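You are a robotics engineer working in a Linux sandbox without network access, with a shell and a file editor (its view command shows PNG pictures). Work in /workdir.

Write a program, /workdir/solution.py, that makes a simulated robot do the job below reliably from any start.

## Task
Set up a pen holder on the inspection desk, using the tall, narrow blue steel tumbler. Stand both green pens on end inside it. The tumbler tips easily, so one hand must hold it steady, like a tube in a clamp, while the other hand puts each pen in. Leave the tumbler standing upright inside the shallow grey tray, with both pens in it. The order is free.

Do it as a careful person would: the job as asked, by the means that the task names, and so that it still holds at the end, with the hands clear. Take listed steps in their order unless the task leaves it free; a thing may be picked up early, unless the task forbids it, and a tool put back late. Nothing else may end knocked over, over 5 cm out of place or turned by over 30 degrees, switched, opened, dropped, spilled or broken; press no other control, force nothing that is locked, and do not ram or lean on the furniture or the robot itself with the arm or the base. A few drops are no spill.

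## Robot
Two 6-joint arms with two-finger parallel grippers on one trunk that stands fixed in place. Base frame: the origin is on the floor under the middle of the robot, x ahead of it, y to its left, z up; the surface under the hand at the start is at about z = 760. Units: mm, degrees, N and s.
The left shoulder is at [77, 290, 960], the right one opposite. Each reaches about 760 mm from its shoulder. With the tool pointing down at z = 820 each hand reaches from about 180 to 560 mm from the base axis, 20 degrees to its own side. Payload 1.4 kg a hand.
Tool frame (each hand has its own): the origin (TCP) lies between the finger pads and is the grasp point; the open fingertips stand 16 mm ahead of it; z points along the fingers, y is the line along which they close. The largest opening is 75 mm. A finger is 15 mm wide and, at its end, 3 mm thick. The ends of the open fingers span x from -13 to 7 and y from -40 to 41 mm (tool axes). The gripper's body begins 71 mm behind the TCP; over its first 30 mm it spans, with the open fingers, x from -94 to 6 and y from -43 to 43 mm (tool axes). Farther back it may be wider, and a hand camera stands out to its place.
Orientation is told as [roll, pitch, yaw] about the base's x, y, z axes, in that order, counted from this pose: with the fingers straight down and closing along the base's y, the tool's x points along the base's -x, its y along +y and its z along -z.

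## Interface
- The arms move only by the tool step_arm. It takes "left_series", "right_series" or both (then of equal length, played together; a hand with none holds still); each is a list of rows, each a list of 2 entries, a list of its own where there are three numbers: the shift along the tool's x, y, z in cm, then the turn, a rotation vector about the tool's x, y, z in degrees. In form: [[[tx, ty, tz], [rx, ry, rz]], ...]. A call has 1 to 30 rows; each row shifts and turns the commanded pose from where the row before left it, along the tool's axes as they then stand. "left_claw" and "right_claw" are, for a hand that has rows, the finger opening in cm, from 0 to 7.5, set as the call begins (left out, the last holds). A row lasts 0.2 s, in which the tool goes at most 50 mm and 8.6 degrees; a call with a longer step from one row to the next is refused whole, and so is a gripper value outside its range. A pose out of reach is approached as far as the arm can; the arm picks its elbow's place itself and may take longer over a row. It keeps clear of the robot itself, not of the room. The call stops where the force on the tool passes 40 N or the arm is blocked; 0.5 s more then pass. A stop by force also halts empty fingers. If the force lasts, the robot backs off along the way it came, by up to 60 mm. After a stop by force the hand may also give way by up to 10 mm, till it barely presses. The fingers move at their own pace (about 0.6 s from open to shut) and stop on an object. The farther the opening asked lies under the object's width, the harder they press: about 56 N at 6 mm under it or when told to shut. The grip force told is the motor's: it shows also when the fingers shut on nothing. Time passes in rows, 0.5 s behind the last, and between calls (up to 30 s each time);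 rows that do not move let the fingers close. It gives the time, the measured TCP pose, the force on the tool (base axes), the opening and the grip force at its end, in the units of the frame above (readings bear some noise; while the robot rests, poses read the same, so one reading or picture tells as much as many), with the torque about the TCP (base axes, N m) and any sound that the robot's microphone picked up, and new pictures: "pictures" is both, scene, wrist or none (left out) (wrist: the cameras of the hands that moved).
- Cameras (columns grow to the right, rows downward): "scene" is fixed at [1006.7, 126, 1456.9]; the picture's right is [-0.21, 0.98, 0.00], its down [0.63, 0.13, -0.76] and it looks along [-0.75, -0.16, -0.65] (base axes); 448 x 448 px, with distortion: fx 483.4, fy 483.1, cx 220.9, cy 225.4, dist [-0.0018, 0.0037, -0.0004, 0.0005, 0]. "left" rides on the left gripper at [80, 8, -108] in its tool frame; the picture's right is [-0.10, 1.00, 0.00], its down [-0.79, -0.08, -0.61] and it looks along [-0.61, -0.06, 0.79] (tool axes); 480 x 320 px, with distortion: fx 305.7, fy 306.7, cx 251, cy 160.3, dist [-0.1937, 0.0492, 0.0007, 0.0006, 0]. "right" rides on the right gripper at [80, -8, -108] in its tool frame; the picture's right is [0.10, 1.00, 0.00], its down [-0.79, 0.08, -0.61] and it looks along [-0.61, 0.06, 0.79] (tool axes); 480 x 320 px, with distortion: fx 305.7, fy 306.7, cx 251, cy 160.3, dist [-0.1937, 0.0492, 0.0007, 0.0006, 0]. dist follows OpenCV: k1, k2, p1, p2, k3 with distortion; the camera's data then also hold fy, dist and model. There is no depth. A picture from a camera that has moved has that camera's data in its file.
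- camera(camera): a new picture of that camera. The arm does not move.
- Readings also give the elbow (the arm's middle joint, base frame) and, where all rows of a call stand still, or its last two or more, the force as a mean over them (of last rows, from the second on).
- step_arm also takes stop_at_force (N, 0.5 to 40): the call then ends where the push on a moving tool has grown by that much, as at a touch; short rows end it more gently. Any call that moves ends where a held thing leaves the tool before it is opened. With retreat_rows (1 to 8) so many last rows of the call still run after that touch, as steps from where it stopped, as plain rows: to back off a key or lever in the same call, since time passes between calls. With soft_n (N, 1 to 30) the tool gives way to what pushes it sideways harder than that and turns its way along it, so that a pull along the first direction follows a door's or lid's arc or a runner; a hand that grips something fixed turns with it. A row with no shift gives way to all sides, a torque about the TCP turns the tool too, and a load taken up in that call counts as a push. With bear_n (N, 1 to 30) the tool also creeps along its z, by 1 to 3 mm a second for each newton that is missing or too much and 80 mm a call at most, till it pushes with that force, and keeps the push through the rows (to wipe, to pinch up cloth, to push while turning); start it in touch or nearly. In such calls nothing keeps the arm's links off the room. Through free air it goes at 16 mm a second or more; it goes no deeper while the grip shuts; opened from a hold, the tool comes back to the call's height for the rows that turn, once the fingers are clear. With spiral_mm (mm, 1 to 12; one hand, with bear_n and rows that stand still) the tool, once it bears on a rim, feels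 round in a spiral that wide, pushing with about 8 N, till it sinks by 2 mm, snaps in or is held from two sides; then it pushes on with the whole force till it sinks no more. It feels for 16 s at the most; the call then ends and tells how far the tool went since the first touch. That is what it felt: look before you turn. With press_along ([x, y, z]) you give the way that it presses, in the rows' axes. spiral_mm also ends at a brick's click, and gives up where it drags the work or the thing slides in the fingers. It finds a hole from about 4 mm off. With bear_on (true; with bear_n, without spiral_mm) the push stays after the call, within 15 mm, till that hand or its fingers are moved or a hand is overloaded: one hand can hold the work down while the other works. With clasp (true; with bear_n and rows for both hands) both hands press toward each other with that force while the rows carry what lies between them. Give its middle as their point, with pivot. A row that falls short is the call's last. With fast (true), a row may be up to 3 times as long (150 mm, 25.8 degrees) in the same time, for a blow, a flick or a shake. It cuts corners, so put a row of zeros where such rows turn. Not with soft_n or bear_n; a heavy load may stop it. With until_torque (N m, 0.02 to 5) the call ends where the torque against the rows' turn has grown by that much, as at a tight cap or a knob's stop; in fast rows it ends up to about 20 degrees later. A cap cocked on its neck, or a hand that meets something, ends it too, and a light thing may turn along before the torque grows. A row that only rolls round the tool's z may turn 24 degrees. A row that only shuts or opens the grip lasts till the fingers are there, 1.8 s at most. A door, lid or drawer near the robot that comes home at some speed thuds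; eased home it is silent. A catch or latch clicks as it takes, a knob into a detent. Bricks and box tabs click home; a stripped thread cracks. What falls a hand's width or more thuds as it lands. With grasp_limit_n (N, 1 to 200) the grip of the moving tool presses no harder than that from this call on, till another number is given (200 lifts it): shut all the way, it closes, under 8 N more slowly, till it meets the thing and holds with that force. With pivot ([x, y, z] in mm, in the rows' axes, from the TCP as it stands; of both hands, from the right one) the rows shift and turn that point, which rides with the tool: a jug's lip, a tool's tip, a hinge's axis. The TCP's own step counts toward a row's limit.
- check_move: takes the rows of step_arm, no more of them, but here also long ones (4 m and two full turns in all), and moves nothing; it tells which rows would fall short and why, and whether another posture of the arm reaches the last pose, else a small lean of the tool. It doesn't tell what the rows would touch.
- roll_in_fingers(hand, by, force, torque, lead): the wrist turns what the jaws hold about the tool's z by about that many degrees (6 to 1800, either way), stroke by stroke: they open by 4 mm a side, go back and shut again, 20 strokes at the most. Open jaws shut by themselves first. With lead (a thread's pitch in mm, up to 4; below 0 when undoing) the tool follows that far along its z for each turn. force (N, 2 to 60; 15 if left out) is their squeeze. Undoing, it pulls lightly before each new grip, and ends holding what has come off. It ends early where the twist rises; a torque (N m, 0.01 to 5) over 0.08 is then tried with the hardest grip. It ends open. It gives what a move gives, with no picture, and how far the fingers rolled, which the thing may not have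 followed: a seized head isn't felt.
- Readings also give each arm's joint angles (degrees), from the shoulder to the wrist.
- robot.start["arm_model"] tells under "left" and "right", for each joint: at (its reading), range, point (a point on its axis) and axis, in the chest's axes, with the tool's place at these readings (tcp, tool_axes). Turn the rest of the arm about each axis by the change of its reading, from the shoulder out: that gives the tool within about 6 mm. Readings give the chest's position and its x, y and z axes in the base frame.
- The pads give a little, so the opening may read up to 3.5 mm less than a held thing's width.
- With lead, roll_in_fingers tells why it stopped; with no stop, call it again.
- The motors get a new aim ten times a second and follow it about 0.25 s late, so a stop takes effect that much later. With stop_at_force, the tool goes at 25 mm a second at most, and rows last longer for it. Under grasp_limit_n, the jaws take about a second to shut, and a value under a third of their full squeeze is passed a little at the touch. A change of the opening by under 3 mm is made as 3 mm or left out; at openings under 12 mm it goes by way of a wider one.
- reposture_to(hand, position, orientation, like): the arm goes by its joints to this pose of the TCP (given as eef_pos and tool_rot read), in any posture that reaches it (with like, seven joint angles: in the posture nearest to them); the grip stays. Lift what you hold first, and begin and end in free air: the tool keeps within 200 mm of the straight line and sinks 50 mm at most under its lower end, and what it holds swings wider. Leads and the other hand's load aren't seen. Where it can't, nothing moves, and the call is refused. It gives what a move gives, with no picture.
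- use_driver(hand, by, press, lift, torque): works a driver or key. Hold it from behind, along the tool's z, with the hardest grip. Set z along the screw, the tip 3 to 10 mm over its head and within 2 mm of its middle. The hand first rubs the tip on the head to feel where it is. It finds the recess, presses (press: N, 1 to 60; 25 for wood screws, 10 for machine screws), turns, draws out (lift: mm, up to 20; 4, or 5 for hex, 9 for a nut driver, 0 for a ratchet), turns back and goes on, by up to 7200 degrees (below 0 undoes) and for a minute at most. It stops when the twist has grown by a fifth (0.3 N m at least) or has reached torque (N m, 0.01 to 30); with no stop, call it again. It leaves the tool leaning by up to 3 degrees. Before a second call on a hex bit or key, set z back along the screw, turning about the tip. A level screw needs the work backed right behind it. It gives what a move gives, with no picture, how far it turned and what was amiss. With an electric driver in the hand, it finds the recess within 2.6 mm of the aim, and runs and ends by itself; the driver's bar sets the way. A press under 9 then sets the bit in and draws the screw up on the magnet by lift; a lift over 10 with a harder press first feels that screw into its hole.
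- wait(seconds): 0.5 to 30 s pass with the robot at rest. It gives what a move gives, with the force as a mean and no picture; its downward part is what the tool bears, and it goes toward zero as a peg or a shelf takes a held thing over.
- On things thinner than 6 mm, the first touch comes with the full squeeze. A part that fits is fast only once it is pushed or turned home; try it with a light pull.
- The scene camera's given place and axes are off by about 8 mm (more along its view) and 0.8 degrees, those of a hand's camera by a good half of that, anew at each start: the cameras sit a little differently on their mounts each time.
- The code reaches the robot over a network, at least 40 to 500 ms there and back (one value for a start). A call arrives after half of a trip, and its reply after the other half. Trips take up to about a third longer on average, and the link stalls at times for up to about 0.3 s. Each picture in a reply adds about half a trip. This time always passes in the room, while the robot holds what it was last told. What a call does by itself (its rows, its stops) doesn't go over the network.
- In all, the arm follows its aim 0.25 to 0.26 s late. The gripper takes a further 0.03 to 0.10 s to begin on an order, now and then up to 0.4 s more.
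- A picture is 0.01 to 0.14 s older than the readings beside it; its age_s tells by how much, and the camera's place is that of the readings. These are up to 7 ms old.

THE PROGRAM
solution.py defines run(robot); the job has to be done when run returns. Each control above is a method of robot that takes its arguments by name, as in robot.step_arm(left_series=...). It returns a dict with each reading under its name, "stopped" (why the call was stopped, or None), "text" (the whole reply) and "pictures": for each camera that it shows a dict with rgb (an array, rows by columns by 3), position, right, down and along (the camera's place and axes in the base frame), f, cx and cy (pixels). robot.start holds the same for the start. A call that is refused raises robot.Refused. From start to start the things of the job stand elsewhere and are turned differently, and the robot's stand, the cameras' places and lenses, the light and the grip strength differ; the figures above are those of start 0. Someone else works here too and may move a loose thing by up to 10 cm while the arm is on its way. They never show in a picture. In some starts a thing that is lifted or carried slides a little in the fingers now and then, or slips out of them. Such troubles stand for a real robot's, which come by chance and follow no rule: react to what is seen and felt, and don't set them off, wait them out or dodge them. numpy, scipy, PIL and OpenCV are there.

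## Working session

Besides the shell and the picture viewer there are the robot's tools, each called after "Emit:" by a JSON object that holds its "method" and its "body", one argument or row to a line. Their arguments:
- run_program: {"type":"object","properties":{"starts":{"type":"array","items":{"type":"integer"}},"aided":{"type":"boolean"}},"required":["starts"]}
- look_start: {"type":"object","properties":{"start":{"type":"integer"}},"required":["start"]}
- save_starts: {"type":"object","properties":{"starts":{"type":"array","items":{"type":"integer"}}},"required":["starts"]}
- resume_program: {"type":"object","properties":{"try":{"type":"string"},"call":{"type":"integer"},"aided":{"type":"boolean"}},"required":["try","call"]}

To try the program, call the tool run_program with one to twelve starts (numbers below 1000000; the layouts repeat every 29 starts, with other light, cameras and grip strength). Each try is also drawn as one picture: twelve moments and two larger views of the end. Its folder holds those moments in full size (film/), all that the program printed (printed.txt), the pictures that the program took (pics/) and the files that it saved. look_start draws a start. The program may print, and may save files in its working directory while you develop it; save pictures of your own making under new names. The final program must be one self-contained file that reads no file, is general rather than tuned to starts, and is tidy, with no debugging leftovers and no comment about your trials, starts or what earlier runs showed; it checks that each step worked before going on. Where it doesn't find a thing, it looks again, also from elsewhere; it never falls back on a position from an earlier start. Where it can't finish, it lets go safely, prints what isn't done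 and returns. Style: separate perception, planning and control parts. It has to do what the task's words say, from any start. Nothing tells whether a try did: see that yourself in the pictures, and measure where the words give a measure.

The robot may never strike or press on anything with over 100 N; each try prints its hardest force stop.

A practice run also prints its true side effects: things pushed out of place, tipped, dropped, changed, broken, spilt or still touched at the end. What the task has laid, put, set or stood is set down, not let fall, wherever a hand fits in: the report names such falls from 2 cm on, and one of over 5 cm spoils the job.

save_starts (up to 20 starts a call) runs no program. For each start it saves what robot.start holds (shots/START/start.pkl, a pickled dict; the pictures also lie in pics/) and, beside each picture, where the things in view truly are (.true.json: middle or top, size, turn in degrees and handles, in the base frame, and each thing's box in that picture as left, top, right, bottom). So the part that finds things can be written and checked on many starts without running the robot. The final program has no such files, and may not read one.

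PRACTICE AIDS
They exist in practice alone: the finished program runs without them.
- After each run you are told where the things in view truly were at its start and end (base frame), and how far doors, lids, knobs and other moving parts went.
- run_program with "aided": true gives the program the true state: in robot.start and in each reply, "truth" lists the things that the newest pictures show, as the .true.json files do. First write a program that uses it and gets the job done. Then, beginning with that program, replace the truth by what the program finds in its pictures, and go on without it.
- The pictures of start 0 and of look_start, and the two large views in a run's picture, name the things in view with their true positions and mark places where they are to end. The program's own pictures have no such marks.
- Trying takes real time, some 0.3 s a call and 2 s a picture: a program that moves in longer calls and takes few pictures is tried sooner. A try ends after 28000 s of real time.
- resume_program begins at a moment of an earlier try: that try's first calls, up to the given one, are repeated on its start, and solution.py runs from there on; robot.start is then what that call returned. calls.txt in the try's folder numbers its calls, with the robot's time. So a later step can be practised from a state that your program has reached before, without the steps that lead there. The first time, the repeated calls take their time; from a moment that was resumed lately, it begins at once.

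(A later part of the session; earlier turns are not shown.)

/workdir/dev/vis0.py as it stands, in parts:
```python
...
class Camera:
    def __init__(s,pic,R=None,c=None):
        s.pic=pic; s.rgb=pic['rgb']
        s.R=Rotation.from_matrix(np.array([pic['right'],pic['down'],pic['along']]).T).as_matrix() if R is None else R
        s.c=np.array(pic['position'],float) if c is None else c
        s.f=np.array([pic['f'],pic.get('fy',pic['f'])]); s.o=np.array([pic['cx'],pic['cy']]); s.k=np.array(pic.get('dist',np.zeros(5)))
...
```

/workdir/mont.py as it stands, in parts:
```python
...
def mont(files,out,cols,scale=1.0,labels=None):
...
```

View /workdir/pics/m2.png

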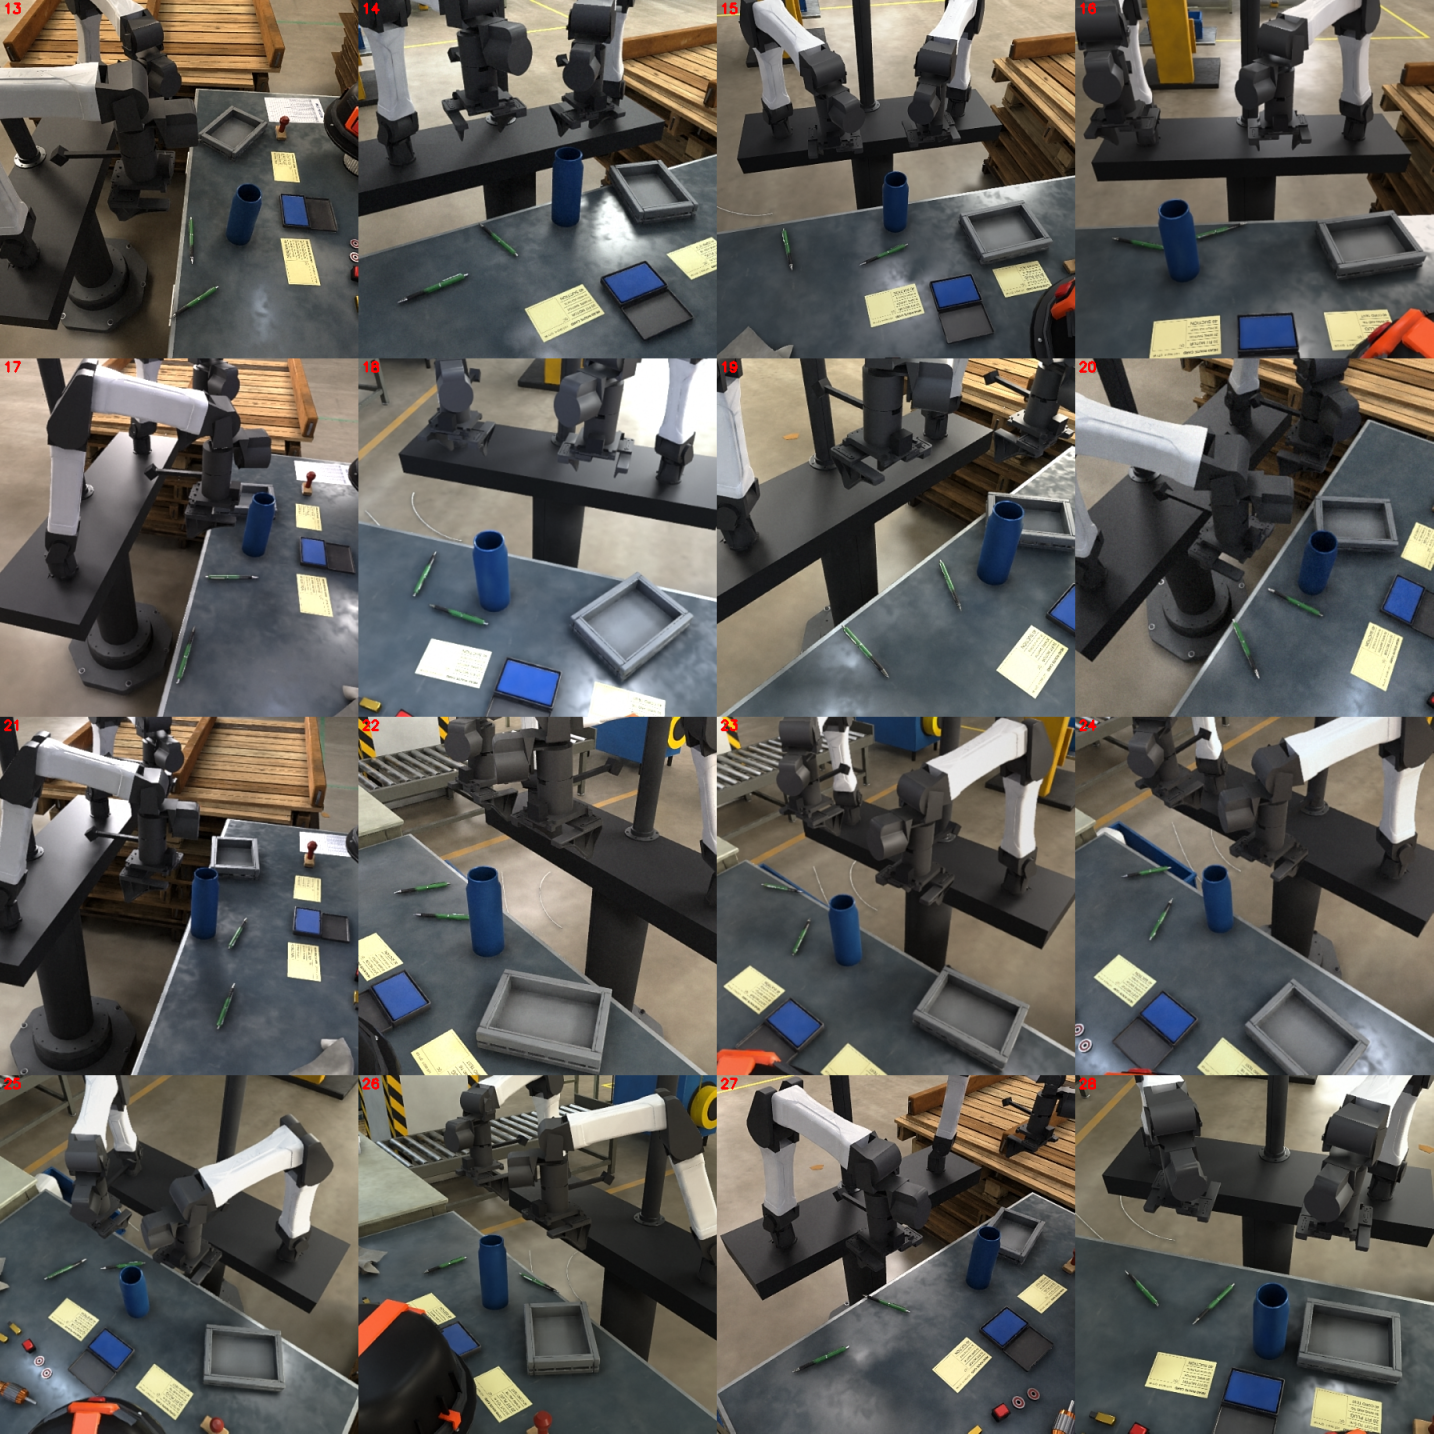

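```bash
mkdir -p /workdir/src; cd /workdir/src; cat > a_geometry.py <<'E'
"""Stand both green pens in the blue tumbler and leave the tumbler upright in the grey tray.

Units are mm, degrees and N. A pose is a 4 x 4 matrix, in the base frame unless said otherwise.
"""
from collections import namedtuple

import cv2
import numpy as np
from numpy.linalg import inv, norm
from scipy.spatial.transform import Rotation

HANDS = ("left", "right")
DESK = 760.0
X, Y, Z = range(3)


# ======================================================================================
# Geometry
# ======================================================================================

def shift(x=0.0, y=0.0, z=0.0):
    offset = np.stack(np.broadcast_arrays(x, y, z), -1)
    pose = np.tile(np.eye(4), offset.shape[:-1] + (1, 1))
    pose[..., :3, 3] = offset
    return pose


def turn(axis, degrees):
    angle = np.radians(degrees)
    pose = np.tile(np.eye(4), np.shape(angle) + (1, 1))
    i, j = (axis + 1) % 3, (axis + 2) % 3
    pose[..., i, i] = pose[..., j, j] = np.cos(angle)
    pose[..., j, i] = np.sin(angle)
    pose[..., i, j] = -np.sin(angle)
    return pose


def position(pose):
    return pose[..., :3, 3]


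def heading(pose, axis=X):
    return np.degrees(np.arctan2(pose[..., Y, axis], pose[..., X, axis]))


def lean(pose):
    """Angle between the pose's z axis and the vertical."""
    return np.degrees(np.arccos(np.clip(pose[..., Z, Z], -1, 1)))


def nudge(pose, change):
    """Shift a pose by change[:3] and turn it about its own origin by the rotation vector change[3:]."""
    change = np.asarray(change, float)
    moved = pose.copy()
    moved[:3, :3] = cv2.Rodrigues(np.radians(change[3:]))[0] @ pose[:3, :3]
    moved[:3, 3] += change[:3]
    return moved


def difference(pose, origin):
    """The change that nudges origin to pose."""
    rotation = pose[..., :3, :3] @ np.swapaxes(origin[..., :3, :3], -1, -2)
    return np.concatenate([position(pose) - position(origin),
                           np.degrees(Rotation.from_matrix(rotation).as_rotvec())], -1)


def transform(pose, points):
    return np.asarray(points, float) @ np.swapaxes(pose[..., :3, :3], -1, -2) + pose[..., None, :3, 3]


def unit(vectors):
    return vectors / (norm(vectors, axis=-1, keepdims=True) + 1e-12)


def grid(*ranges):
    """All combinations of the given values, one flat array for each range."""
    return [axis.ravel() for axis in np.meshgrid(*ranges, indexing="ij")]


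FINGERS_AHEAD = turn(Y, 90)


def facing(azimuth, dip):
    """Tool orientation with the fingers towards azimuth, dip below the horizon, and the camera underneath."""
    return turn(Z, azimuth) @ turn(Y, dip) @ FINGERS_AHEAD


class Arm:
    """Kinematics of one arm; all methods take single values or stacks of them."""

    LIMITS = np.array([[-148, 173], [-88, 118], [2, 175], [-88, 88], [2, 178], [-118, 118]], float)
    OFFSET, UPPER, FORE, FORE_RISE, WRIST = 20.0, 264.0, 245.0, 60.0, 74.0
    TCP = shift(44, 0, 166.3)

    def __init__(self, hand, chest):
        self.side = 1 if hand == "right" else -1
        self.base = np.asarray(chest, float) + [60, -300 * self.side, 0]

    def links(self, joints):
        """Poses of the shoulder, the elbow, the forearm's end, the wrist and the tool."""
        q = np.moveaxis(np.asarray(joints, float), -1, 0)
        shoulder = shift(*self.base) @ turn(Z, self.side * q[0]) @ shift(self.OFFSET) @ turn(Y, q[1])
        elbow = shoulder @ shift(z=self.UPPER) @ turn(Y, q[2] - 90)
        forearm = elbow @ shift(self.FORE, 0, self.FORE_RISE) @ turn(Y, q[3])
        wrist = forearm @ shift(self.WRIST)
        tool = wrist @ turn(Z, self.side * (90 - q[4])) @ turn(X, self.side * q[5]) @ FINGERS_AHEAD @ self.TCP
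        return shoulder, elbow, forearm, wrist, tool

    def tool(self, joints):
        return self.links(joints)[-1]

    def joints(self, tool):
        """Joint angles that reach the tool pose; NaN where it is too far away."""
        wrist = tool @ inv(FINGERS_AHEAD @ self.TCP)
        x, y, z = np.moveaxis(position(wrist) - self.base, -1, 0)
        swing = np.degrees(np.arctan2(y, x))
        local = turn(Z, -swing) @ wrist
        pitch = np.arctan2(-local[..., Z, X], local[..., X, X])
        yaw = np.degrees(np.arcsin(np.clip(local[..., Y, X], -1, 1)))
        roll = np.degrees(np.arctan2(-local[..., Y, Z], local[..., Y, Y]))
        out = np.hypot(x, y) - self.OFFSET - self.WRIST * np.cos(pitch)
        up = z + self.WRIST * np.sin(pitch)
        a, b = self.UPPER, np.hypot(self.FORE, self.FORE_RISE)
        cosine = (out ** 2 + up ** 2 - a * a - b * b) / (2 * a * b)
        bend = np.arccos(np.where(abs(cosine) < 1, cosine, np.nan))
        lift = np.degrees(np.arctan2(out, up) - np.arctan2(b * np.sin(bend), a + b * np.cos(bend)))
        elbow = np.degrees(bend + np.arctan2(self.FORE_RISE, self.FORE))
        return np.stack([self.side * swing, lift, elbow, np.degrees(pitch) - lift - elbow + 90,
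                         90 - self.side * yaw, self.side * roll], -1)

    def slack(self, joints):
        """Degrees left to the nearest joint limit or to the stretched elbow; negative where out of reach."""
        room = np.minimum(joints - self.LIMITS[:, 0], self.LIMITS[:, 1] - joints).min(-1)
        return np.nan_to_num(np.minimum(room, (joints[..., 2] - 26) / 2), nan=-99)

    def jacobian(self, joints):
        return difference(self.tool(joints + 0.01 * np.eye(6)), self.tool(joints)).T / 0.01

    def spheres(self, joints, opening):
        """Centres and radii of spheres that cover the arm and its hand."""
        _, elbow, forearm, wrist, tool = self.links(joints)
        hand = hand_spheres(opening)
        parts = [(tool, hand),
                 (wrist, np.array([[0, 0, 0, 42], [0, 0, 55, 42]])),
                 (forearm, np.array([[0, 0, 0, 52]])),
                 (elbow, np.array([[0, 0, 0, 55], [55, 0, 55, 50], [120, 0, 60, 40], [185, 0, 60, 40],
                                   [-20, 0, -70, 40]]))]
        return (np.concatenate([transform(pose, balls[:, :3]) for pose, balls in parts], -2),
                np.concatenate([balls[:, 3] for _, balls in parts]))


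# Sections through a wedge-shaped finger: tool z, thickness, tool x of the sloping edge.
FINGER = np.array([[16, 2.8, -3], [5, 4.7, -15.8], [-5, 6.3, -24.5], [-15, 9, -32.5], [-30, 15.5, -44.9],
                   [-42, 20.4, -60], [-53, 24, -79], [-62, 25, -94]])
FINGER_EDGE = 6.5
HAND_CAMERA = np.array([80, 0, -108.0])
FINGERTIP_SPHERES = 16


def hand_spheres(opening):
    """Rows of x, y, z and radius in the tool frame; the first FINGERTIP_SPHERES mark the fingers' ends."""
    fingers = [[x, side * (opening / 2 + thickness), z, 0]
               for z, thickness, slope in FINGER for x in (FINGER_EDGE, slope) for side in (-1, 1)]
    body = [[x, y, -84, 15] for x in (-79, -44, -9) for y in (-48, -16, 16, 48)]
    rest = [[*HAND_CAMERA, 22], [45, 0, -115, 14], [10, 0, -122, 14], [-44, 0, -125, 40]]
    return np.array(fingers + body + rest, float)


E
cat > b_perception.py <<'E'
# ======================================================================================
# Perception
# ======================================================================================

def sample(image, pixels):
    pixels = np.asarray(pixels, np.float32)
    flat = pixels.reshape(len(pixels), -1, 2)
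    values = cv2.remap(image, flat[..., 0], flat[..., 1], cv2.INTER_LINEAR, borderMode=cv2.BORDER_REPLICATE)
    return values.reshape(pixels.shape[:-1] + image.shape[2:])


def estimate(misfit, mean, cov, start=None, scale=1.0, worth=1.0, rounds=4):
    """Robust least squares on misfit (in pixels) under a Gaussian prior; gives the new mean and covariance."""
    x = mean.copy() if start is None else start.copy()
    identity = np.eye(len(x))
    for _ in range(rounds):
        errors = misfit(x)
        slope = np.stack([misfit(x + 0.01 * step) - errors for step in identity], -1) / 0.01
        weighted = slope.T * worth / (scale ** 2 + errors ** 2)
        gain = cov @ inv(identity + weighted @ slope @ cov)
        x = mean + gain @ weighted @ (slope @ (x - mean) - errors)
    return x, (gain + gain.T) / 2


class Picture:
    """One camera picture with its lens, its colour features and a map of what the robot hides in it."""

    def __init__(self, data):
        self.focal = np.array([data["f"], data.get("fy", data["f"])])
        self.centre = np.array([data["cx"], data["cy"]])
        self.distortion = np.array(data.get("dist", np.zeros(4)))[:4]
        self.pose = shift(*data["position"])
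        axes = np.array([data["right"], data["down"], data["along"]]).T
        self.pose[:3, :3] = Rotation.from_matrix(axes).as_matrix()
        smooth = cv2.GaussianBlur(data["rgb"].astype(np.float32), (0, 0), 0.7)
        red, green, blue = np.moveaxis(smooth, -1, 0)
        self.colour = np.sqrt(smooth + 8)
        self.blue = (blue - red) / (blue + red + 20)
        self.green = (green - np.maximum(red, blue)) / (green + 20)
        self.bright = np.log(smooth.mean(-1) + 15)
        self.free_depth = np.full(red.shape, 1e4, np.float32)

    def pixels(self, points):
        """Where points in the camera frame appear."""
        flat = np.clip(points[..., :2] / np.maximum(points[..., 2:], 1), -1.5, 1.5)
        x, y = flat[..., 0], flat[..., 1]
        k1, k2, p1, p2 = self.distortion
        r2 = x * x + y * y
        radial = 1 + k1 * r2 + k2 * r2 * r2
        return np.stack([x * radial + 2 * p1 * x * y + p2 * (r2 + 2 * x * x),
                         y * radial + 2 * p2 * x * y + p1 * (r2 + 2 * y * y)], -1) * self.focal + self.centre

    def shows(self, points):
        """Whether points in the camera frame lie inside the picture and in front of all that hides things."""
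        pixels = self.pixels(points)
        rows, columns = self.free_depth.shape
        inside = (pixels > 3).all(-1) & (pixels < [columns - 4, rows - 4]).all(-1) & (points[..., Z] > 20)
        u, v = np.moveaxis(np.clip(pixels, 0, [columns - 1, rows - 1]).round().astype(int), -1, 0)
        return inside & (points[..., Z] < self.free_depth[v, u])

    def hide(self, points, depth):
        """Mark the convex hull of points in the camera frame as blocked from this depth on."""
        mask = np.zeros(self.free_depth.shape, np.uint8)
        cv2.fillConvexPoly(mask, cv2.convexHull(self.pixels(points).round().astype(np.int32)), 1)
        mask = cv2.dilate(mask, np.ones((7, 7), np.uint8)) > 0
        self.free_depth[mask] = np.minimum(self.free_depth[mask], depth)

    def hide_spheres(self, centres, radii):
        for k in np.argsort(-centres[:, Z]):
            if centres[k, Z] > 40:
                pixel = tuple(self.pixels(centres[k]).round().astype(int).tolist())
                size = int(max(radii[k], 8) * self.focal[0] / centres[k, Z])
                cv2.circle(self.free_depth, pixel, size, float(centres[k, Z]), -1)

    def hide_own_hand(self, tool_in_camera, opening):
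        for side in (-1, 1):
            sections = [[[x, side * (opening / 2 + y), z] for x in (FINGER_EDGE, slope) for y in (0, thickness)]
                        for z, thickness, slope in FINGER]
            for near, far in zip(sections, sections[1:]):
                self.hide(transform(tool_in_camera, near + far), 0)
        body = [[FINGER_EDGE, y, z] for y in np.linspace(-62, 62, 5) for z in (-62, -100)]
        self.hide(transform(tool_in_camera, body), 0)


class PlanView:
    """A picture's feature as seen from straight above on a level plane over the desk."""

    def __init__(self, picture, camera, feature, height, cell):
        self.cell = cell
        self.x, self.y = np.arange(150, 780, cell), np.arange(-620, 620, cell)
        points = np.stack(np.broadcast_arrays(self.x[:, None], self.y, height), -1)
        points = transform(inv(camera), points)
        self.seen = picture.shows(points)
        self.values = sample(feature, picture.pixels(points))


def peaks(score, count, apart):
    """Indices of the highest separate maxima of a map."""
    score = score.copy()
    for _ in range(count):
        i, j = np.unravel_index(np.argmax(score), score.shape)
        yield i, j
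        score[max(i - apart, 0):i + apart + 1, max(j - apart, 0):j + apart + 1] = -np.inf


class Match(namedtuple("Match", "pose points pixels normals share count")):
    """A shape laid over a picture: its pose in the camera frame, the outline points that met an edge there,
    those edges, the share of the visible outline that they make up, and their number."""

    def misfit(self, picture, pose):
        return np.sum((picture.pixels(transform(pose, self.points)) - self.pixels) * self.normals, -1)


def find_edges(picture, feature, points, outward, reach):
    """Search along the outline's normals for the steepest drop of a feature."""
    pixels = picture.pixels(points)
    normals = unit(picture.pixels(points + outward) - pixels)
    steps = np.arange(-reach - 3, reach + 3.1, 0.5)
    lines = pixels[:, None] + normals[:, None] * steps[:, None]
    values = sample(feature, lines)
    drop = (values[:, :-12] + values[:, 3:-9] - values[:, 9:-3] - values[:, 12:]) / 2
    best = np.argmax(drop * (1 - 0.3 * abs(steps[6:-6]) / reach), 1)
    rows = np.arange(len(best))
    colours = sample(picture.colour, lines)
    window = best[:, None] + np.arange(1, 10)
    sharpness = norm(colours[:, 2:] - colours[:, :-2], axis=-1)[rows[:, None], window]
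    weights = sharpness ** 4 * np.hanning(11)[1:-1] + 1e-9
    offsets = (weights * steps[window + 1]).sum(1) / weights.sum(1)
    return pixels + normals * offsets[:, None], normals, drop[rows, best]


def fit_shape(picture, shape, guess, spread=(20, 4)):
    """Pull a shape's outline onto the picture's edges, from a guess of its pose in the camera frame."""
    middle = shift(z=shape.MIDDLE)
    size = picture.focal[0] / norm(position(guess @ middle))
    cov = np.diag(np.repeat(spread, 3) ** 2.0)
    change = np.zeros(6)

    def placed(x):
        return nudge(guess @ middle, x) @ inv(middle)

    for reach in np.geomspace(np.clip(shape.REACH * size, 4, 35), 3, 5):
        pose = placed(change)
        points, outward = shape.outline(position(inv(pose)))
        seen = picture.shows(transform(pose, points))
        if seen.sum() < 8:
            return None
        points, outward = points[seen], outward[seen] @ pose[:3, :3].T
        pixels, normals, drop = find_edges(picture, shape.feature(picture), transform(pose, points), outward, reach)
        sharp = drop > shape.CONTRAST
        match = Match(pose, points[sharp], pixels[sharp], normals[sharp], 0, 0)
        change, _ = estimate(lambda x: match.misfit(picture, placed(x)), np.zeros(6), cov, change,
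                             scale=max(reach / 4, 0.8), rounds=3)
    good = abs(match.misfit(picture, placed(change))) < 1.3 + 0.3 * size
    return Match(placed(change), match.points[good], match.pixels[good], match.normals[good],
                 good.sum() / seen.sum(), good.sum())


class Tumbler:
    """Frame: middle of the foot, z along the axis."""

    PROFILE = np.array([[0, 29.5], [2, 31.7], [7, 32.8], [80, 33.3], [150, 33.9], [163, 28.9], [180, 29]])
    HEIGHT, RADIUS, MOUTH, FLOOR = 180.0, 34.0, 24.0, 8.0
    MIDDLE, REACH, CONTRAST = 110.0, 16.0, 0.06

    @staticmethod
    def feature(picture):
        return picture.blue

    @classmethod
    def outline(cls, eye):
        """Points of the silhouette as seen from eye, and their outward normals."""
        distance, bearing = np.hypot(eye[X], eye[Y]) + 1e-6, np.arctan2(eye[Y], eye[X])
        heights, radii = cls.PROFILE.T
        z = np.arange(3.5, cls.HEIGHT, 5)
        r = np.interp(z, heights, radii)
        taper = np.interp(z + 0.5, heights, radii) - np.interp(z - 0.5, heights, radii)
        cosine = (r + taper * (eye[Z] - z)) / distance
        z, r, taper, cosine = (np.tile(v[abs(cosine) < 1], 2) for v in (z, r, taper, cosine))
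        angle = bearing + np.arccos(cosine) * np.repeat([-1, 1], len(z) // 2)
        ring, around = grid(np.arange(len(heights)), bearing + np.linspace(0, 2 * np.pi, 40, endpoint=False))
        points = np.r_[np.c_[r * np.cos(angle), r * np.sin(angle), z],
                       np.c_[radii[ring] * np.cos(around), radii[ring] * np.sin(around), heights[ring]]]
        tangents = np.r_[np.c_[taper * np.cos(angle), taper * np.sin(angle), np.ones(len(z))],
                         np.c_[-np.sin(around), np.cos(around), 0 * around]]
        sight = unit(points - eye)
        along = np.geomspace(1, 200, 20)
        x, y, z = np.moveaxis(points[:, None] + sight[:, None] * np.r_[-along, along][:, None], -1, 0)
        inside = np.minimum(np.interp(z, heights, radii) - np.hypot(x, y), np.minimum(z, cls.HEIGHT - z))
        normals = unit(np.cross(sight, tangents))
        core = np.clip(points, [0, 0, 25], [0, 0, cls.HEIGHT - 25])
        normals *= np.sign(np.sum(normals * (points - core), -1, keepdims=True))
        grazing = inside.max(1) < 0.1
        return points[grazing], normals[grazing]

    @classmethod
    def guesses(cls, picture, camera):
        """Places on the desk where a standing tumbler would cover blue and have none beside it."""
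        xs, ys = np.arange(200, 720, 8.0), np.arange(-450, 520, 8.0)
        feet = np.stack(np.broadcast_arrays(xs[:, None], ys, DESK), -1)
        across = unit(np.cross(feet - position(camera), [0, 0, 1]))
        score = 0
        for height in np.linspace(10, cls.HEIGHT - 10, 7):
            points = feet[:, :, None] + across[:, :, None] * np.array([-47, -20, 0, 20, 47])[:, None] + [0, 0, height]
            points = transform(inv(camera), points)
            blue, seen = sample(picture.blue, picture.pixels(points)), picture.shows(points)
            step = blue[..., 1:4].min(-1) - (blue[..., 0] + blue[..., 4]) / 2
            score = score + np.where(seen[..., 2], np.clip(step, -0.1, 0.3), 0)
        return [shift(xs[i], ys[j], DESK) for i, j in peaks(score, 3, 4) if score[i, j] > 0.4]

    @classmethod
    def merit(cls, picture, match):
        """Positive where the match is believable; higher is better."""
        axis = transform(match.pose, [[0, 0, z] for z in np.linspace(10, 150, 12)])
        seen = picture.shows(axis)
        blue = seen.sum() > 2 and np.median(sample(picture.blue, picture.pixels(axis)[:, None])[seen]) > 0.25
        return (match.share - 0.62) * match.count if blue and match.count > 35 else -1


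class Pen:
    """Frame: middle of the pen, x from the button towards the writing tip."""

    HALF, RADIUS = 71.0, 5.0
    BARREL, GRIP = (-61.0, 20.0), (24.0, 51.0)
    MIDDLE, REACH, CONTRAST = 0.0, 7.0, 0.04

    @staticmethod
    def feature(picture):
        return picture.green

    @classmethod
    def outline(cls, eye):
        """Points round the green barrel as seen from eye, and their outward normals."""
        across = unit(np.cross([1, 0, 0], eye))
        along, side = grid(np.linspace(cls.BARREL[0] + 5, cls.BARREL[1] - 3, 14), [-1, 1])
        radius = np.interp(along, [cls.BARREL[0], -40], [3.8, 4.8])
        flanks = np.outer(along, [1, 0, 0]) + np.outer(side * radius, across)
        end, offset = grid([0, 1], [-1.5, -0.5, 0.5, 1.5])
        ends = np.outer(np.take(cls.BARREL, end), [1, 0, 0]) + np.outer(offset, across) + 3 * unit(eye * [0, 1, 1])
        return np.r_[flanks, ends], np.r_[np.outer(side, across), np.outer(2 * end - 1, [1, 0, 0])]

    @classmethod
    def guesses(cls, picture, camera):
        """Poses that lay the barrel on a thin green streak, either way round and from either end of it."""
        plan = PlanView(picture, camera, picture.green, DESK + cls.RADIUS, 1.5)
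        ridge = cv2.morphologyEx(cv2.blur(plan.values, (3, 3)), cv2.MORPH_TOPHAT, np.ones((17, 17), np.uint8))
        mask = ((ridge > 0.075) & (plan.values > 0.05) & plan.seen).astype(np.uint8)
        count, labels = cv2.connectedComponents(cv2.dilate(mask, np.ones((7, 7), np.uint8)))
        full, found = cls.BARREL[1] - cls.BARREL[0], []
        for label in range(1, count):
            i, j = np.nonzero((labels == label) & (mask > 0))
            if len(i) < 35:
                continue
            points = np.c_[plan.x[i], plan.y[j]]
            centre = points.mean(0)
            (narrow, _), axes = np.linalg.eigh(np.cov(points.T))
            low, high = np.percentile((points - centre) @ axes[:, 1], [0.5, 99.5])
            if not 25 < high - low < full + 30 or narrow > 25:
                continue
            streak = shift(*centre, DESK + cls.RADIUS) @ turn(Z, np.degrees(np.arctan2(axes[Y, 1], axes[X, 1])))
            middles = [(low + high) / 2] if high - low > full - 8 else [low + full / 2, high - full / 2]
            found += [streak @ shift(middle) @ turn(Z, way) @ shift(-np.mean(cls.BARREL))
                      for middle in middles for way in (0, 180)]
        return found

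    @classmethod
    def stripe(cls, picture, pose, feature, span):
        """How far a feature on a stretch of the pen's axis exceeds that beside it; 0 where hidden."""
        across = unit(np.cross([1, 0, 0], position(inv(pose))))
        axis = np.outer(np.linspace(*span, 12), [1, 0, 0])
        points = transform(pose, axis[:, None] + np.outer([-11, -2, 2, 11], across))
        values = sample(feature, picture.pixels(points))
        excess = values[:, 1:3].mean(1) - values[:, ::3].mean(1)
        return np.where(picture.shows(points)[:, 1:3].all(1), excess, 0).mean()

    @classmethod
    def merit(cls, picture, match):
        """Positive where the match is believable; highest with the dark grip at the right end."""
        if match.share < 0.6 or match.count < 10:
            return -1
        beyond = (-cls.HALF - 22, -cls.HALF - 4)
        dark = cls.stripe(picture, match.pose, picture.bright, beyond) \
            - cls.stripe(picture, match.pose, picture.bright, cls.GRIP)
        return match.share + match.count / 36 + 3 * np.clip(dark, -0.3, 0.3)


class Tray:
    """Frame: middle of the underside, x along the long side."""

    OUTER, INNER = np.array([100.0, 75.0]), np.array([80.0, 55.0])
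    HEIGHT, FLOOR = 40.0, 8.0
    MIDDLE, REACH, CONTRAST = 40.0, 7.0, 0.05

    @staticmethod
    def feature(picture):
        return picture.bright

    @classmethod
    def rectangle(cls, half):
        along, side = grid(np.linspace(-0.9, 0.9, 16), [-1, 1])
        points = np.r_[np.c_[along, side], np.c_[side, along]] * half
        outward = np.r_[np.c_[0 * side, side, 0 * side], np.c_[side, 0 * side, 0 * side]]
        return np.c_[points, np.full(len(points), cls.HEIGHT)], outward

    @classmethod
    def outline(cls, eye):
        """The rim's inner edge, where the bright rim gives way to the shaded inside."""
        points, outward = cls.rectangle(cls.INNER)
        return points, -outward

    @classmethod
    def guesses(cls, picture, camera):
        """Poses at which all four sides of the rim are brighter than the inside next to them."""
        plan = PlanView(picture, camera, picture.bright, DESK + cls.HEIGHT, 3.0)
        slopes = np.gradient(cv2.GaussianBlur(plan.values, (0, 0), 1.0))
        strength = np.hypot(*slopes) + 0.03
        slopes = [np.where(plan.seen, slope / strength, 0).astype(np.float32) for slope in slopes]
        points, outward = cls.rectangle(cls.INNER)
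        yaws, pad, scores = np.arange(0, 180, 4.0), 36, []
        rows, columns = plan.seen.shape
        for yaw in yaws:
            rotation = turn(Z, yaw)[:2, :2]
            cells = (points[:, :2] @ rotation.T / plan.cell).round().astype(int) + pad
            sides = []
            for normal in np.unique(outward, axis=0):
                (nx, ny), (tx, ty) = rotation @ normal[:2], rotation @ normal[1::-1]
                rise = np.pad(nx * slopes[0] + ny * slopes[1] - abs(tx * slopes[0] + ty * slopes[1]) / 2, pad)
                sides.append(np.mean([rise[i:i + rows, j:j + columns]
                                      for i, j in cells[(outward == normal).all(1)]], 0))
            scores.append(np.sum(sides, 0) - np.max(sides, 0) / 2)
        score, best = np.max(scores, 0), np.argmax(scores, 0)
        return [shift(plan.x[i], plan.y[j], DESK) @ turn(Z, yaws[best[i, j]])
                for i, j in peaks(score, 3, 4) if score[i, j] > 0.5]

    @classmethod
    def merit(cls, picture, match):
        """Positive where the match is believable; higher is better."""
        rim = picture.pixels(transform(match.pose, cls.rectangle((cls.INNER + cls.OUTER) / 2)[0]))[:, None]
        grey = abs(np.median(sample(picture.blue, rim))) < 0.2
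        return (match.share - 0.6) * match.count if grey and match.count > 36 else -1


def best_matches(picture, shape, camera, guesses):
    """Believable matches from these guesses, best first and one for each place."""
    matches = [fit_shape(picture, shape, inv(camera) @ guess) for guess in guesses]
    rated = [(shape.merit(picture, match), match) for match in matches if match is not None]
    kept = []
    for merit, match in sorted(rated, key=lambda pair: -pair[0]):
        if merit > 0 and not any(overlap(picture, match, other) for other in kept):
            kept.append(match)
    return kept


def overlap(picture, match, other):
    gaps = norm(match.pixels[:, None] - other.pixels, axis=-1).min(1)
    size = picture.focal[0] / norm(position(match.pose))
    return np.mean(gaps < 2 + 5 * size) > 0.4


def finger_outline(opening):
    """Points on the fingers' edges in the tool frame, with normals and tangents."""
    z = np.arange(13, -42, -2.5)
    thickness, slope = (np.interp(-z, -FINGER[:, 0], FINGER[:, k]) for k in (1, 2))
    inner = opening / 2 - 0.1 + 1.9 * (15 - z) / 45
    points, normals, tangents = [], [], []
    for side in (-1, 1):
        outer_edge = np.c_[np.full(len(z), FINGER_EDGE), side * (opening / 2 + thickness), z]
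        inner_edge = np.c_[slope, side * inner, z][z > -31]
        for edge, normal in ((outer_edge, side), (inner_edge, -side)):
            points += list(edge)
            normals += [[0, normal, 0]] * len(edge)
            tangents += list(np.gradient(edge, axis=0))
        points += [[FINGER_EDGE, side * (opening / 2 + 1.5), FINGER[0, 0]]] * 5
        normals += [[0.7, 0, 0.7]] * 5
        tangents += [[0, 1, 0]] * 5
    return np.array(points), np.array(normals), np.array(tangents)


def calibrate_mount(picture, mount, opening):
    """Where a hand's camera really sits in the tool frame, from the fingers in its picture, and the share
    of their outline that was found."""
    points, outward, tangents = finger_outline(opening)

    def project(pose, offsets=0):
        return picture.pixels(transform(inv(pose), points + offsets))

    def edges(pose):
        pixels = project(pose)
        normals = unit(project(pose, 0.1 * tangents) - pixels)[:, ::-1] * [1, -1]
        return pixels, normals * np.sign(np.sum(normals * (project(pose, outward) - pixels), -1, keepdims=True))

    trials = np.stack(grid(*[np.arange(-18, 18.1, 1.2)] * 3), -1)
    trials = trials[norm(trials, axis=1) < 20]
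    slopes = np.dstack(np.gradient(cv2.GaussianBlur(picture.colour.sum(-1), (0, 0), 1.2))[::-1])
    rise = np.sum(sample(slopes, project(mount, -trials[:, None])) * edges(mount)[1], -1)
    change = np.r_[trials[np.argmax(np.sqrt(np.clip(np.maximum(rise, -0.6 * rise), 0, 1)).sum(1))], 0, 0, 0]
    steps = np.arange(-6, 6.1, 0.5)
    between = (steps[3:] + steps[:-3]) / 2
    for reach in (3, 2, 1.5):
        pixels, normals = edges(nudge(mount, change))
        colours = sample(picture.colour, pixels[:, None] + normals[:, None] * steps[:, None])
        jump = colours[:, 3:] - colours[:, :-3]
        weights = (norm(jump, axis=-1) * np.where(jump.sum(-1) > 0, 1, 0.6)) ** 4 * np.exp(-(between / reach) ** 4)
        offsets = weights @ between / (weights.sum(1) + 1e-9)
        sharp = weights.max(1) > 0.3 ** 4

        def misfit(x):
            return (np.sum((project(nudge(mount, x)) - pixels) * normals, -1) - offsets)[sharp]

        change, _ = estimate(misfit, np.zeros(6), np.diag([64, 64, 64, 0.03, 0.03, 0.03]), change, scale=0.8)
    return nudge(mount, change), np.sum(abs(misfit(change)) < 0.8) / len(points)


E
cat > /workdir/dev/lib.py <<'E'
import sys,time,json,pickle,glob,os
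sys.path.append('/workdir');from mont import mont
for f in sorted(glob.glob('/workdir/src/[a-e]_*.py')): exec(compile(open(f).read(),f,'exec'))
np.set_printoptions(precision=1,suppress=True,linewidth=220)
def toolpose(r,h):
    T=shift(*r[h+'_eef_pos']);T[:3,:3]=Rotation.from_euler('xyz',r[h+'_tool_rot'],degrees=True).as_matrix()@np.diag([-1,1,-1]);return T
def truth(s):
    t={}
    for c in ['scene','left','right']:
        for th in json.load(open(f'/workdir/shots/{s}/pics/000_{c}.true.json'))['things']:
            if 'centre' in th: t[(th['name'],tuple(th['centre']))]=th
    return list(t.values())
def overlay(rgb,pic,items,sc=1):
    im=cv2.resize((255*(rgb[...,::-1]/255.)**0.8).astype(np.uint8),None,fx=sc,fy=sc,interpolation=cv2.INTER_CUBIC)
    pt=lambda u:tuple(((u+.5)*sc-.5).round().astype(int).tolist())
    for shape,m in items:
        P,_=shape.outline(position(inv(m.pose)))
        for u in pic.pixels(transform(m.pose,P)): cv2.circle(im,pt(u),0 if sc<1.5 else 1,(0,0,255),-1)
        for u in pic.pixels(transform(m.pose,m.points)): cv2.circle(im,pt(u),0 if sc<1.5 else 1,(0,255,255),-1)
        if shape is Pen: cv2.circle(im,pt(pic.pixels(transform(m.pose,[[71,0,0]]))[0]),3,(255,0,255),1)
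    return im
E
cat > /workdir/dev/p1.py <<'E'
exec(open('/workdir/dev/lib.py').read())
NAME={Tumbler:'steel tumbler',Pen:'pen',Tray:'sample tray'};I=[];tm={k:0 for k in NAME}
cam=sys.argv[1]
for s in range(40):
    d=pickle.load(open(f'/workdir/shots/{s}/start.pkl','rb'));pic=Picture(d['pictures'][cam]);th=truth(s);C=pic.pose
    for h in HANDS:
        if h==cam:
            T=toolpose(d,h);M,q=calibrate_mount(pic,inv(T)@pic.pose,75);C=T@M;pic.hide_own_hand(inv(M),75)
            if q<.8: print('cal',q)
    for h in HANDS:
        if h!=cam:
            c,r=Arm(h,d['chest position']).spheres(np.delete(d[h+'_joint angles'],2),75);pic.hide_spheres(transform(inv(C),c),r)
    out=[];items=[]
    for sh in NAME:
        t0=time.time();g=sh.guesses(pic,C);ms=best_matches(pic,sh,C,g);tm[sh]+=time.time()-t0
        for m in ms:
            P=C@m.pose;c=[t for t in th if t['name']==NAME[sh]]
            if c:
                t=min(c,key=lambda t:norm(np.array(t['centre'][:2])-P[:2,3]));e=P[:2,3]-t['centre'][:2];per=360 if sh is Pen else 180
                dy=0 if sh is Tumbler else (heading(P)-t['yaw']+per/2)%per-per/2
                out.append(f"{sh.__name__[:3]} {norm(e):.0f}mm {dy:.0f}d q{m.share:.2f}/{m.count}"+(' !!!' if norm(e)>45 or abs(dy)>10 else ''))
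            else: out.append(f'{sh.__name__} ??? {P[:3,3]}')
            items.append((sh,m))
        if sh is Tumbler and ms:
            m=ms[0];pic.hide(transform(m.pose,sh.outline(position(inv(m.pose)))[0]),(m.pose@shift(z=90))[2,3])
    print(s,' | '.join(out));I.append(overlay(d['pictures'][cam]['rgb'],pic,items))
print(tm);pickle.dump(I,open('/tmp/I.pkl','wb'))
E
cd /workdir/dev; python3 p1.py scene
```

```text
0 Tum 26mm 0d q1.00/122 | Tra 22mm 1d q0.86/55
1 Tum 12mm 0d q1.00/125 | Pen 11mm 1d q1.00/36 | Pen 16mm -2d q1.00/36 | Tra 15mm -0d q0.92/59 | Tra 204mm 18d q0.70/45 !!! | Tra 127mm -1d q0.64/41 !!!
2 Tum 13mm 0d q1.00/114 | Pen 13mm -1d q1.00/36 | Pen 15mm -0d q1.00/30 | Tra 21mm 1d q1.00/64
3 Tum 15mm 0d q0.98/114 | Pen 19mm 0d q1.00/36 | Pen 20mm -2d q1.00/36 | Tra 28mm -0d q0.91/58 | Tra 230mm -86d q0.64/41 !!!
4 Tum 16mm 0d q0.94/103 | Tum 252mm 0d q0.63/72 !!! | Pen 13mm -1d q1.00/36 | Tra 13mm 0d q1.00/63 | Tra 353mm 81d q0.91/58 !!!
5 Tum 13mm 0d q0.93/114 | Pen 18mm -1d q1.00/36 | Tra 41mm -0d q1.00/52 | Tra 329mm -0d q0.64/41 !!!
6 Tum 19mm 0d q1.00/120 | Pen 10mm -0d q1.00/36 | Tra 25mm -0d q1.00/64 | Tra 257mm 6d q0.90/37 !!!
7 Tum 3mm 0d q0.96/113 | Pen 3mm -0d q1.00/36 | Pen 10mm -1d q1.00/36 | Tra 18mm -1d q1.00/64 | Tra 206mm 5d q0.62/40 !!!
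8 Tum 23mm 0d q0.97/117 | Tum 126mm 0d q0.62/71 !!! | Tra 5mm 0d q1.00/64
9 Tum 3mm 0d q1.00/116 | Pen 3mm -2d q1.00/36 | Tra 25mm 0d q0.97/62 | Tra 315mm 81d q0.86/55 !!!
10 Tum 17mm 0d q1.00/114 | Pen 16mm -1d q1.00/36 | Pen 15mm -1d q1.00/36 | Tra 22mm -0d q0.98/63 | Tra 379mm -34d q0.95/61 !!! | Tra 198mm 57d q0.80/51 !!!
11 Tum 10mm 0d q0.95/119 | Pen 6mm -2d q1.00/36 | Tra 32mm 0d q0.95/61 | Tra 353mm 77d q0.95/61 !!! | Tra 155mm -11d q0.84/48 !!!
12 Tum 2mm 0d q0.99/121 | Pen 4mm 1d q1.00/36 | Pen 13mm -0d q1.00/36 | Tra 23mm 0d q0.81/52
13 Tum 6mm 0d q0.97/118 | Pen 5mm 1d q1.00/36 | Pen 7mm -0d q1.00/36 | Tra 40mm 2d q0.95/57 | Tra 334mm 37d q0.61/39 !!!
14 Tum 6mm 0d q0.98/122 | Pen 5mm 1d q1.00/36 | Tra 334mm 10d q0.91/58 !!! | Tra 32mm -1d q0.73/47
15 Tum 2mm 0d q1.00/118 | Pen 4mm 1d q1.00/36 | Pen 3mm -0d q1.00/36 | Tra 257mm 84d q0.97/62 !!! | Tra 19mm -0d q0.80/51
16 Tum 10mm 0d q0.99/121 | Tra 43mm 2d q0.91/58 | Tra 293mm 84d q0.77/49 !!! | Tra 170mm 88d q0.73/47 !!!
17 Tum 6mm 0d q0.94/116 | Pen 14mm 1d q1.00/36 | Pen 12mm -0d q1.00/36 | Tra 336mm -6d q0.72/42 !!! | Tra 668mm 83d q0.66/42 !!!
18 Tum 8mm 0d q0.97/117 | Pen 2mm -1d q1.00/36 | Pen 41mm 177d q1.00/36 !!! | Tra 26mm -1d q0.97/62 | Tra 64mm 86d q0.70/45 !!!
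19 Tum 24mm 0d q0.96/117 | Pen 22mm -1d q1.00/36 | Pen 13mm 1d q1.00/36 | Tra 234mm 53d q0.89/57 !!! | Tra 46mm 0d q0.98/43 !!! | Tra 201mm -33d q0.80/51 !!!
20 Tum 14mm 0d q1.00/116 | Pen 13mm 1d q1.00/36 | Pen 13mm -1d q1.00/36 | Tra 16mm 0d q0.88/51 | Tra 468mm 64d q0.62/40 !!!
21 Tum 7mm 0d q1.00/122 | Pen 13mm -4d q1.00/36 | Pen 37mm 178d q1.00/36 !!! | Tra 16mm -2d q1.00/64 | Tra 196mm -9d q0.80/51 !!!
22 Tum 11mm 0d q1.00/124 | Tra 10mm 0d q0.98/63
23 Tum 16mm 0d q0.97/118 | Pen 44mm 179d q1.00/36 !!! | Pen 18mm -0d q0.92/33 | Tra 17mm -0d q0.95/61
24 Tum 16mm 0d q1.00/120 | Pen 10mm -1d q1.00/36 | Tra 7mm -1d q1.00/56
25 Tum 11mm 0d q0.97/112 | Pen 14mm 2d q1.00/26 | Tra 22mm 1d q1.00/64 | Tra 166mm -89d q0.66/42 !!!
26 Tum 10mm 0d q1.00/124 | Pen 11mm 0d q0.94/34 | Tra 46mm -0d q0.97/62 !!! | Tra 332mm -26d q0.60/38 !!!
27 Tum 8mm 0d q0.97/118 | Pen 13mm -1d q1.00/36 | Pen 2mm -1d q1.00/36 | Tra 300mm -15d q0.98/40 !!! | Tra 28mm 1d q0.82/40
28 Tum 20mm 0d q0.97/114 | Pen 18mm -0d q1.00/36 | Tra 16mm 0d q0.97/62 | Tra 307mm -87d q0.66/42 !!!
29 Tum 17mm 0d q1.00/120 | Pen 15mm -2d q1.00/36 | Tra 20mm -0d q1.00/64 | Tra 59mm -88d q0.66/42 !!!
30 Tum 6mm 0d q0.99/119 | Pen 12mm 1d q1.00/36 | Pen 7mm 1d q0.97/35 | Tra 32mm 0d q0.94/60
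31 Tum 3mm 0d q0.99/119 | Pen 5mm 0d q0.97/35 | Pen 3mm 2d q0.97/35 | Tra 231mm -1d q0.74/39 !!!
32 Tum 11mm 0d q0.94/109 | Tra 26mm 0d q0.97/62
33 Tum 6mm 0d q1.00/118 | Pen 9mm 2d q1.00/36 | Tra 22mm 1d q0.97/62 | Tra 351mm 80d q0.73/47 !!!
34 Tum 15mm 0d q0.93/113 | Pen 12mm -3d q1.00/36 | Tra 328mm -4d q0.78/50 !!!
35 Tum 7mm 0d q1.00/120 | Pen 9mm -2d q1.00/36 | Pen 2mm -1d q1.00/36 | Tra 30mm -1d q1.00/64 | Tra 261mm 6d q0.85/50 !!!
36 Tum 32mm 0d q0.97/116 | Pen 23mm 1d q1.00/36 | Pen 36mm 1d q1.00/20 | Tra 33mm -2d q0.98/63 | Tra 180mm -88d q0.67/43 !!!
37 Tum 3mm 0d q0.96/113 | Pen 19mm -2d q1.00/36 | Tra 22mm 1d q0.91/58 | Tra 288mm -69d q0.69/44 !!!
38 Tum 4mm 0d q0.97/119 | Pen 15mm 0d q1.00/36 | Tra 24mm 0d q0.97/62
39 Tum 5mm 0d q0.95/112 | Pen 4mm -2d q1.00/36 | Tra 16mm -0d q0.98/63 | Tra 50mm -87d q0.69/44 !!!
{<class '__main__.Tumbler'>: 3.7437453269958496, <class '__main__.Pen'>: 3.082596778869629, <class '__main__.Tray'>: 14.659827947616577}
```

```bash
cd /workdir/dev; python3 -c "
exec(open('lib.py').read())
I=pickle.load(open('/tmp/I.pkl','rb'));S=[0,4,10,11,14,15,16,18,22,27,32,34];mont([I[s] for s in S],'../pics/m1.png',4,1,S)"
```

```text
(no output)
```

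View /workdir/pics/m1.png

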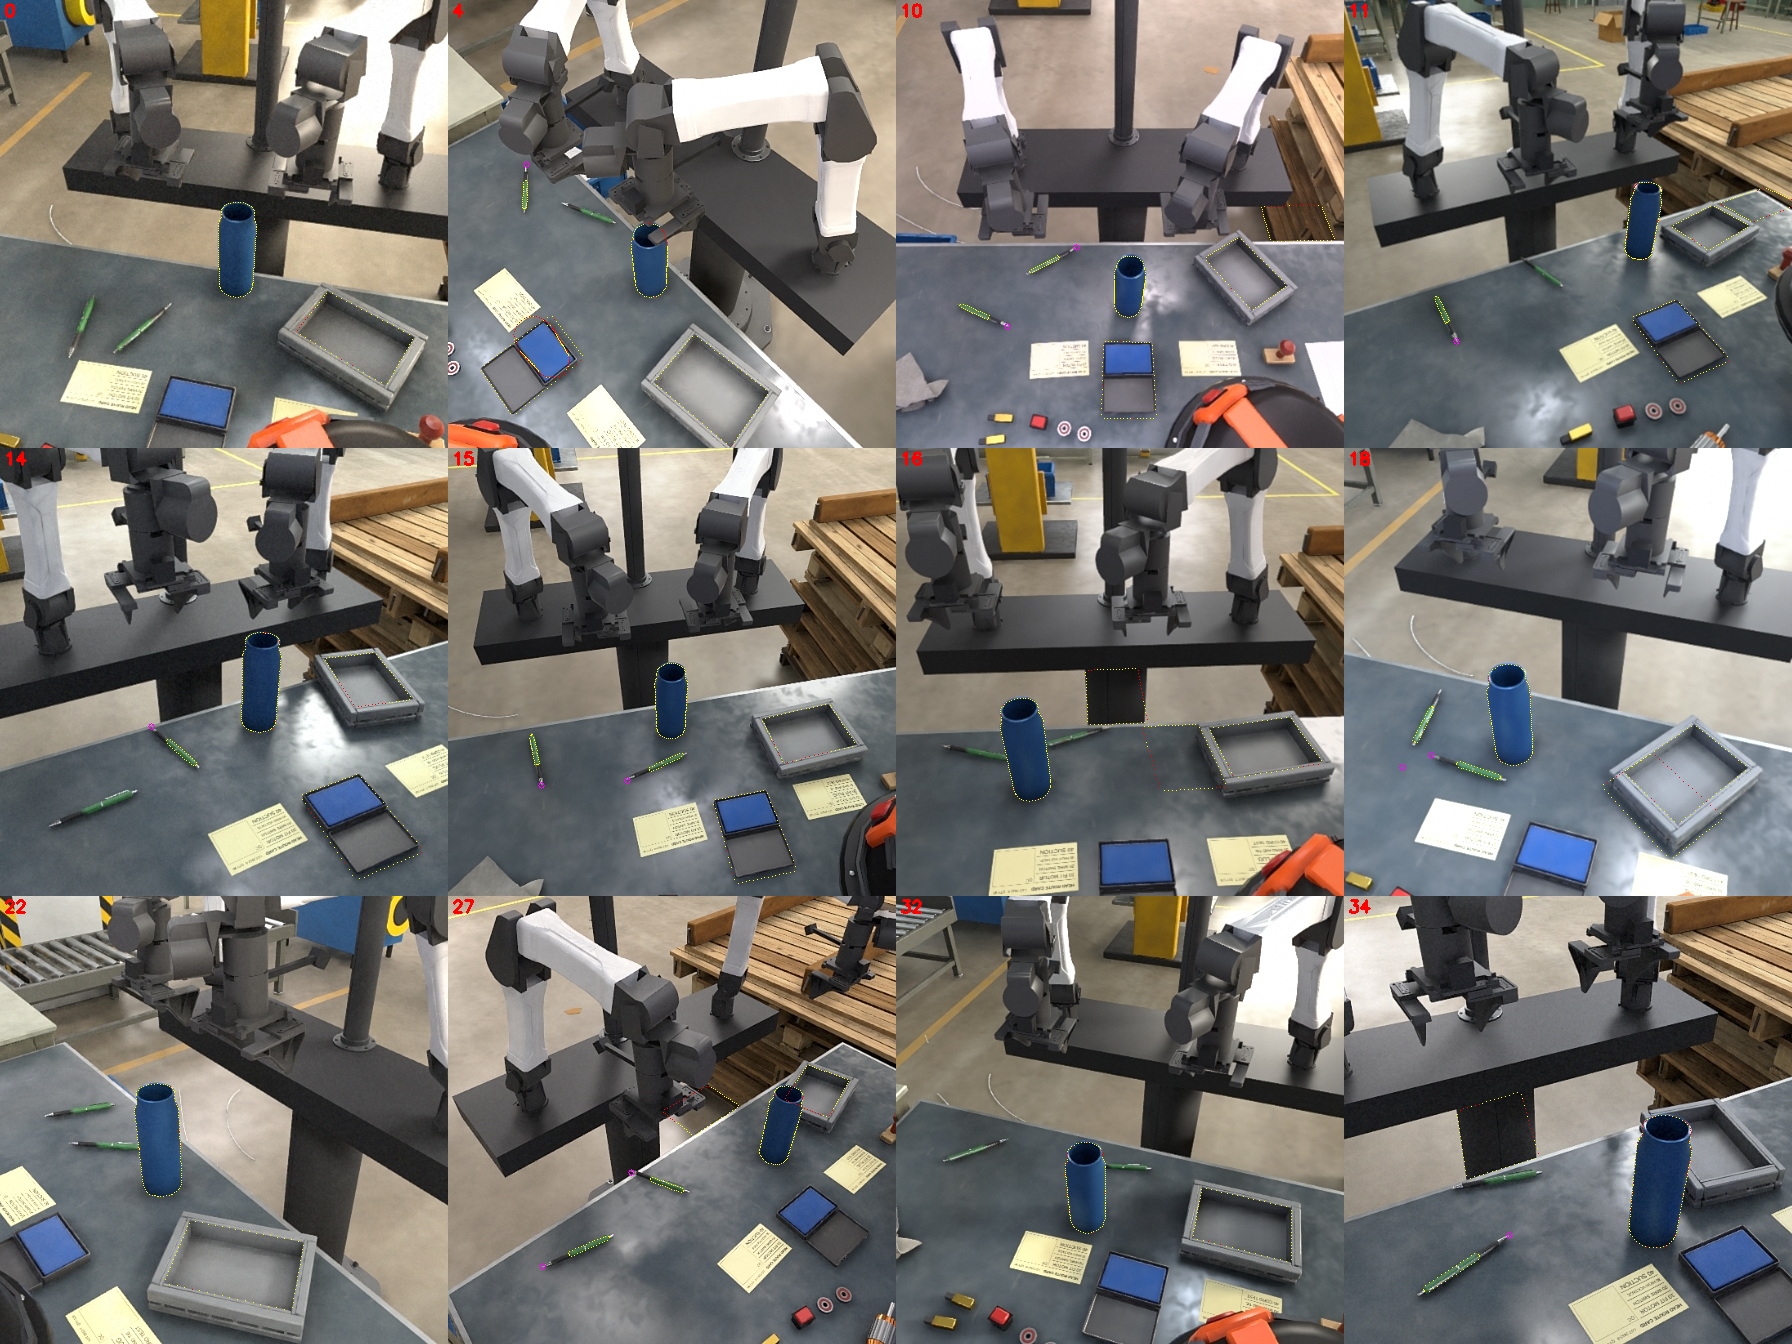

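```bash
cd /workdir/dev; cat > p2.py <<'E'
exec(open('/workdir/dev/lib.py').read())
I=[];J=[]
for s in range(40):
    d=pickle.load(open(f'/workdir/shots/{s}/start.pkl','rb'));pic=Picture(d['pictures']['scene'])
    for t in truth(s):
        if t['name']!='pen': continue
        u,v=np.meshgrid(np.arange(-100,100.,1),np.arange(-35,35.,1))
        P=transform(inv(pic.pose)@shift(*t['centre'])@turn(Z,t['yaw']),np.dstack([u,v,0*u]));uv=pic.pixels(P)
        g=sample(pic.green,uv)
        I.append(np.vstack([sample(d['pictures']['scene']['rgb'],uv)[...,::-1],np.dstack([np.clip((g+.1)*600,0,255).astype(np.uint8)]*3)]));J.append(f'{s} {g.max():.2f} {np.median(g):.2f}')
mont(I,'../pics/m1.png',9,1,J)
E
python3 p2.py
```

```text
(no output)
```

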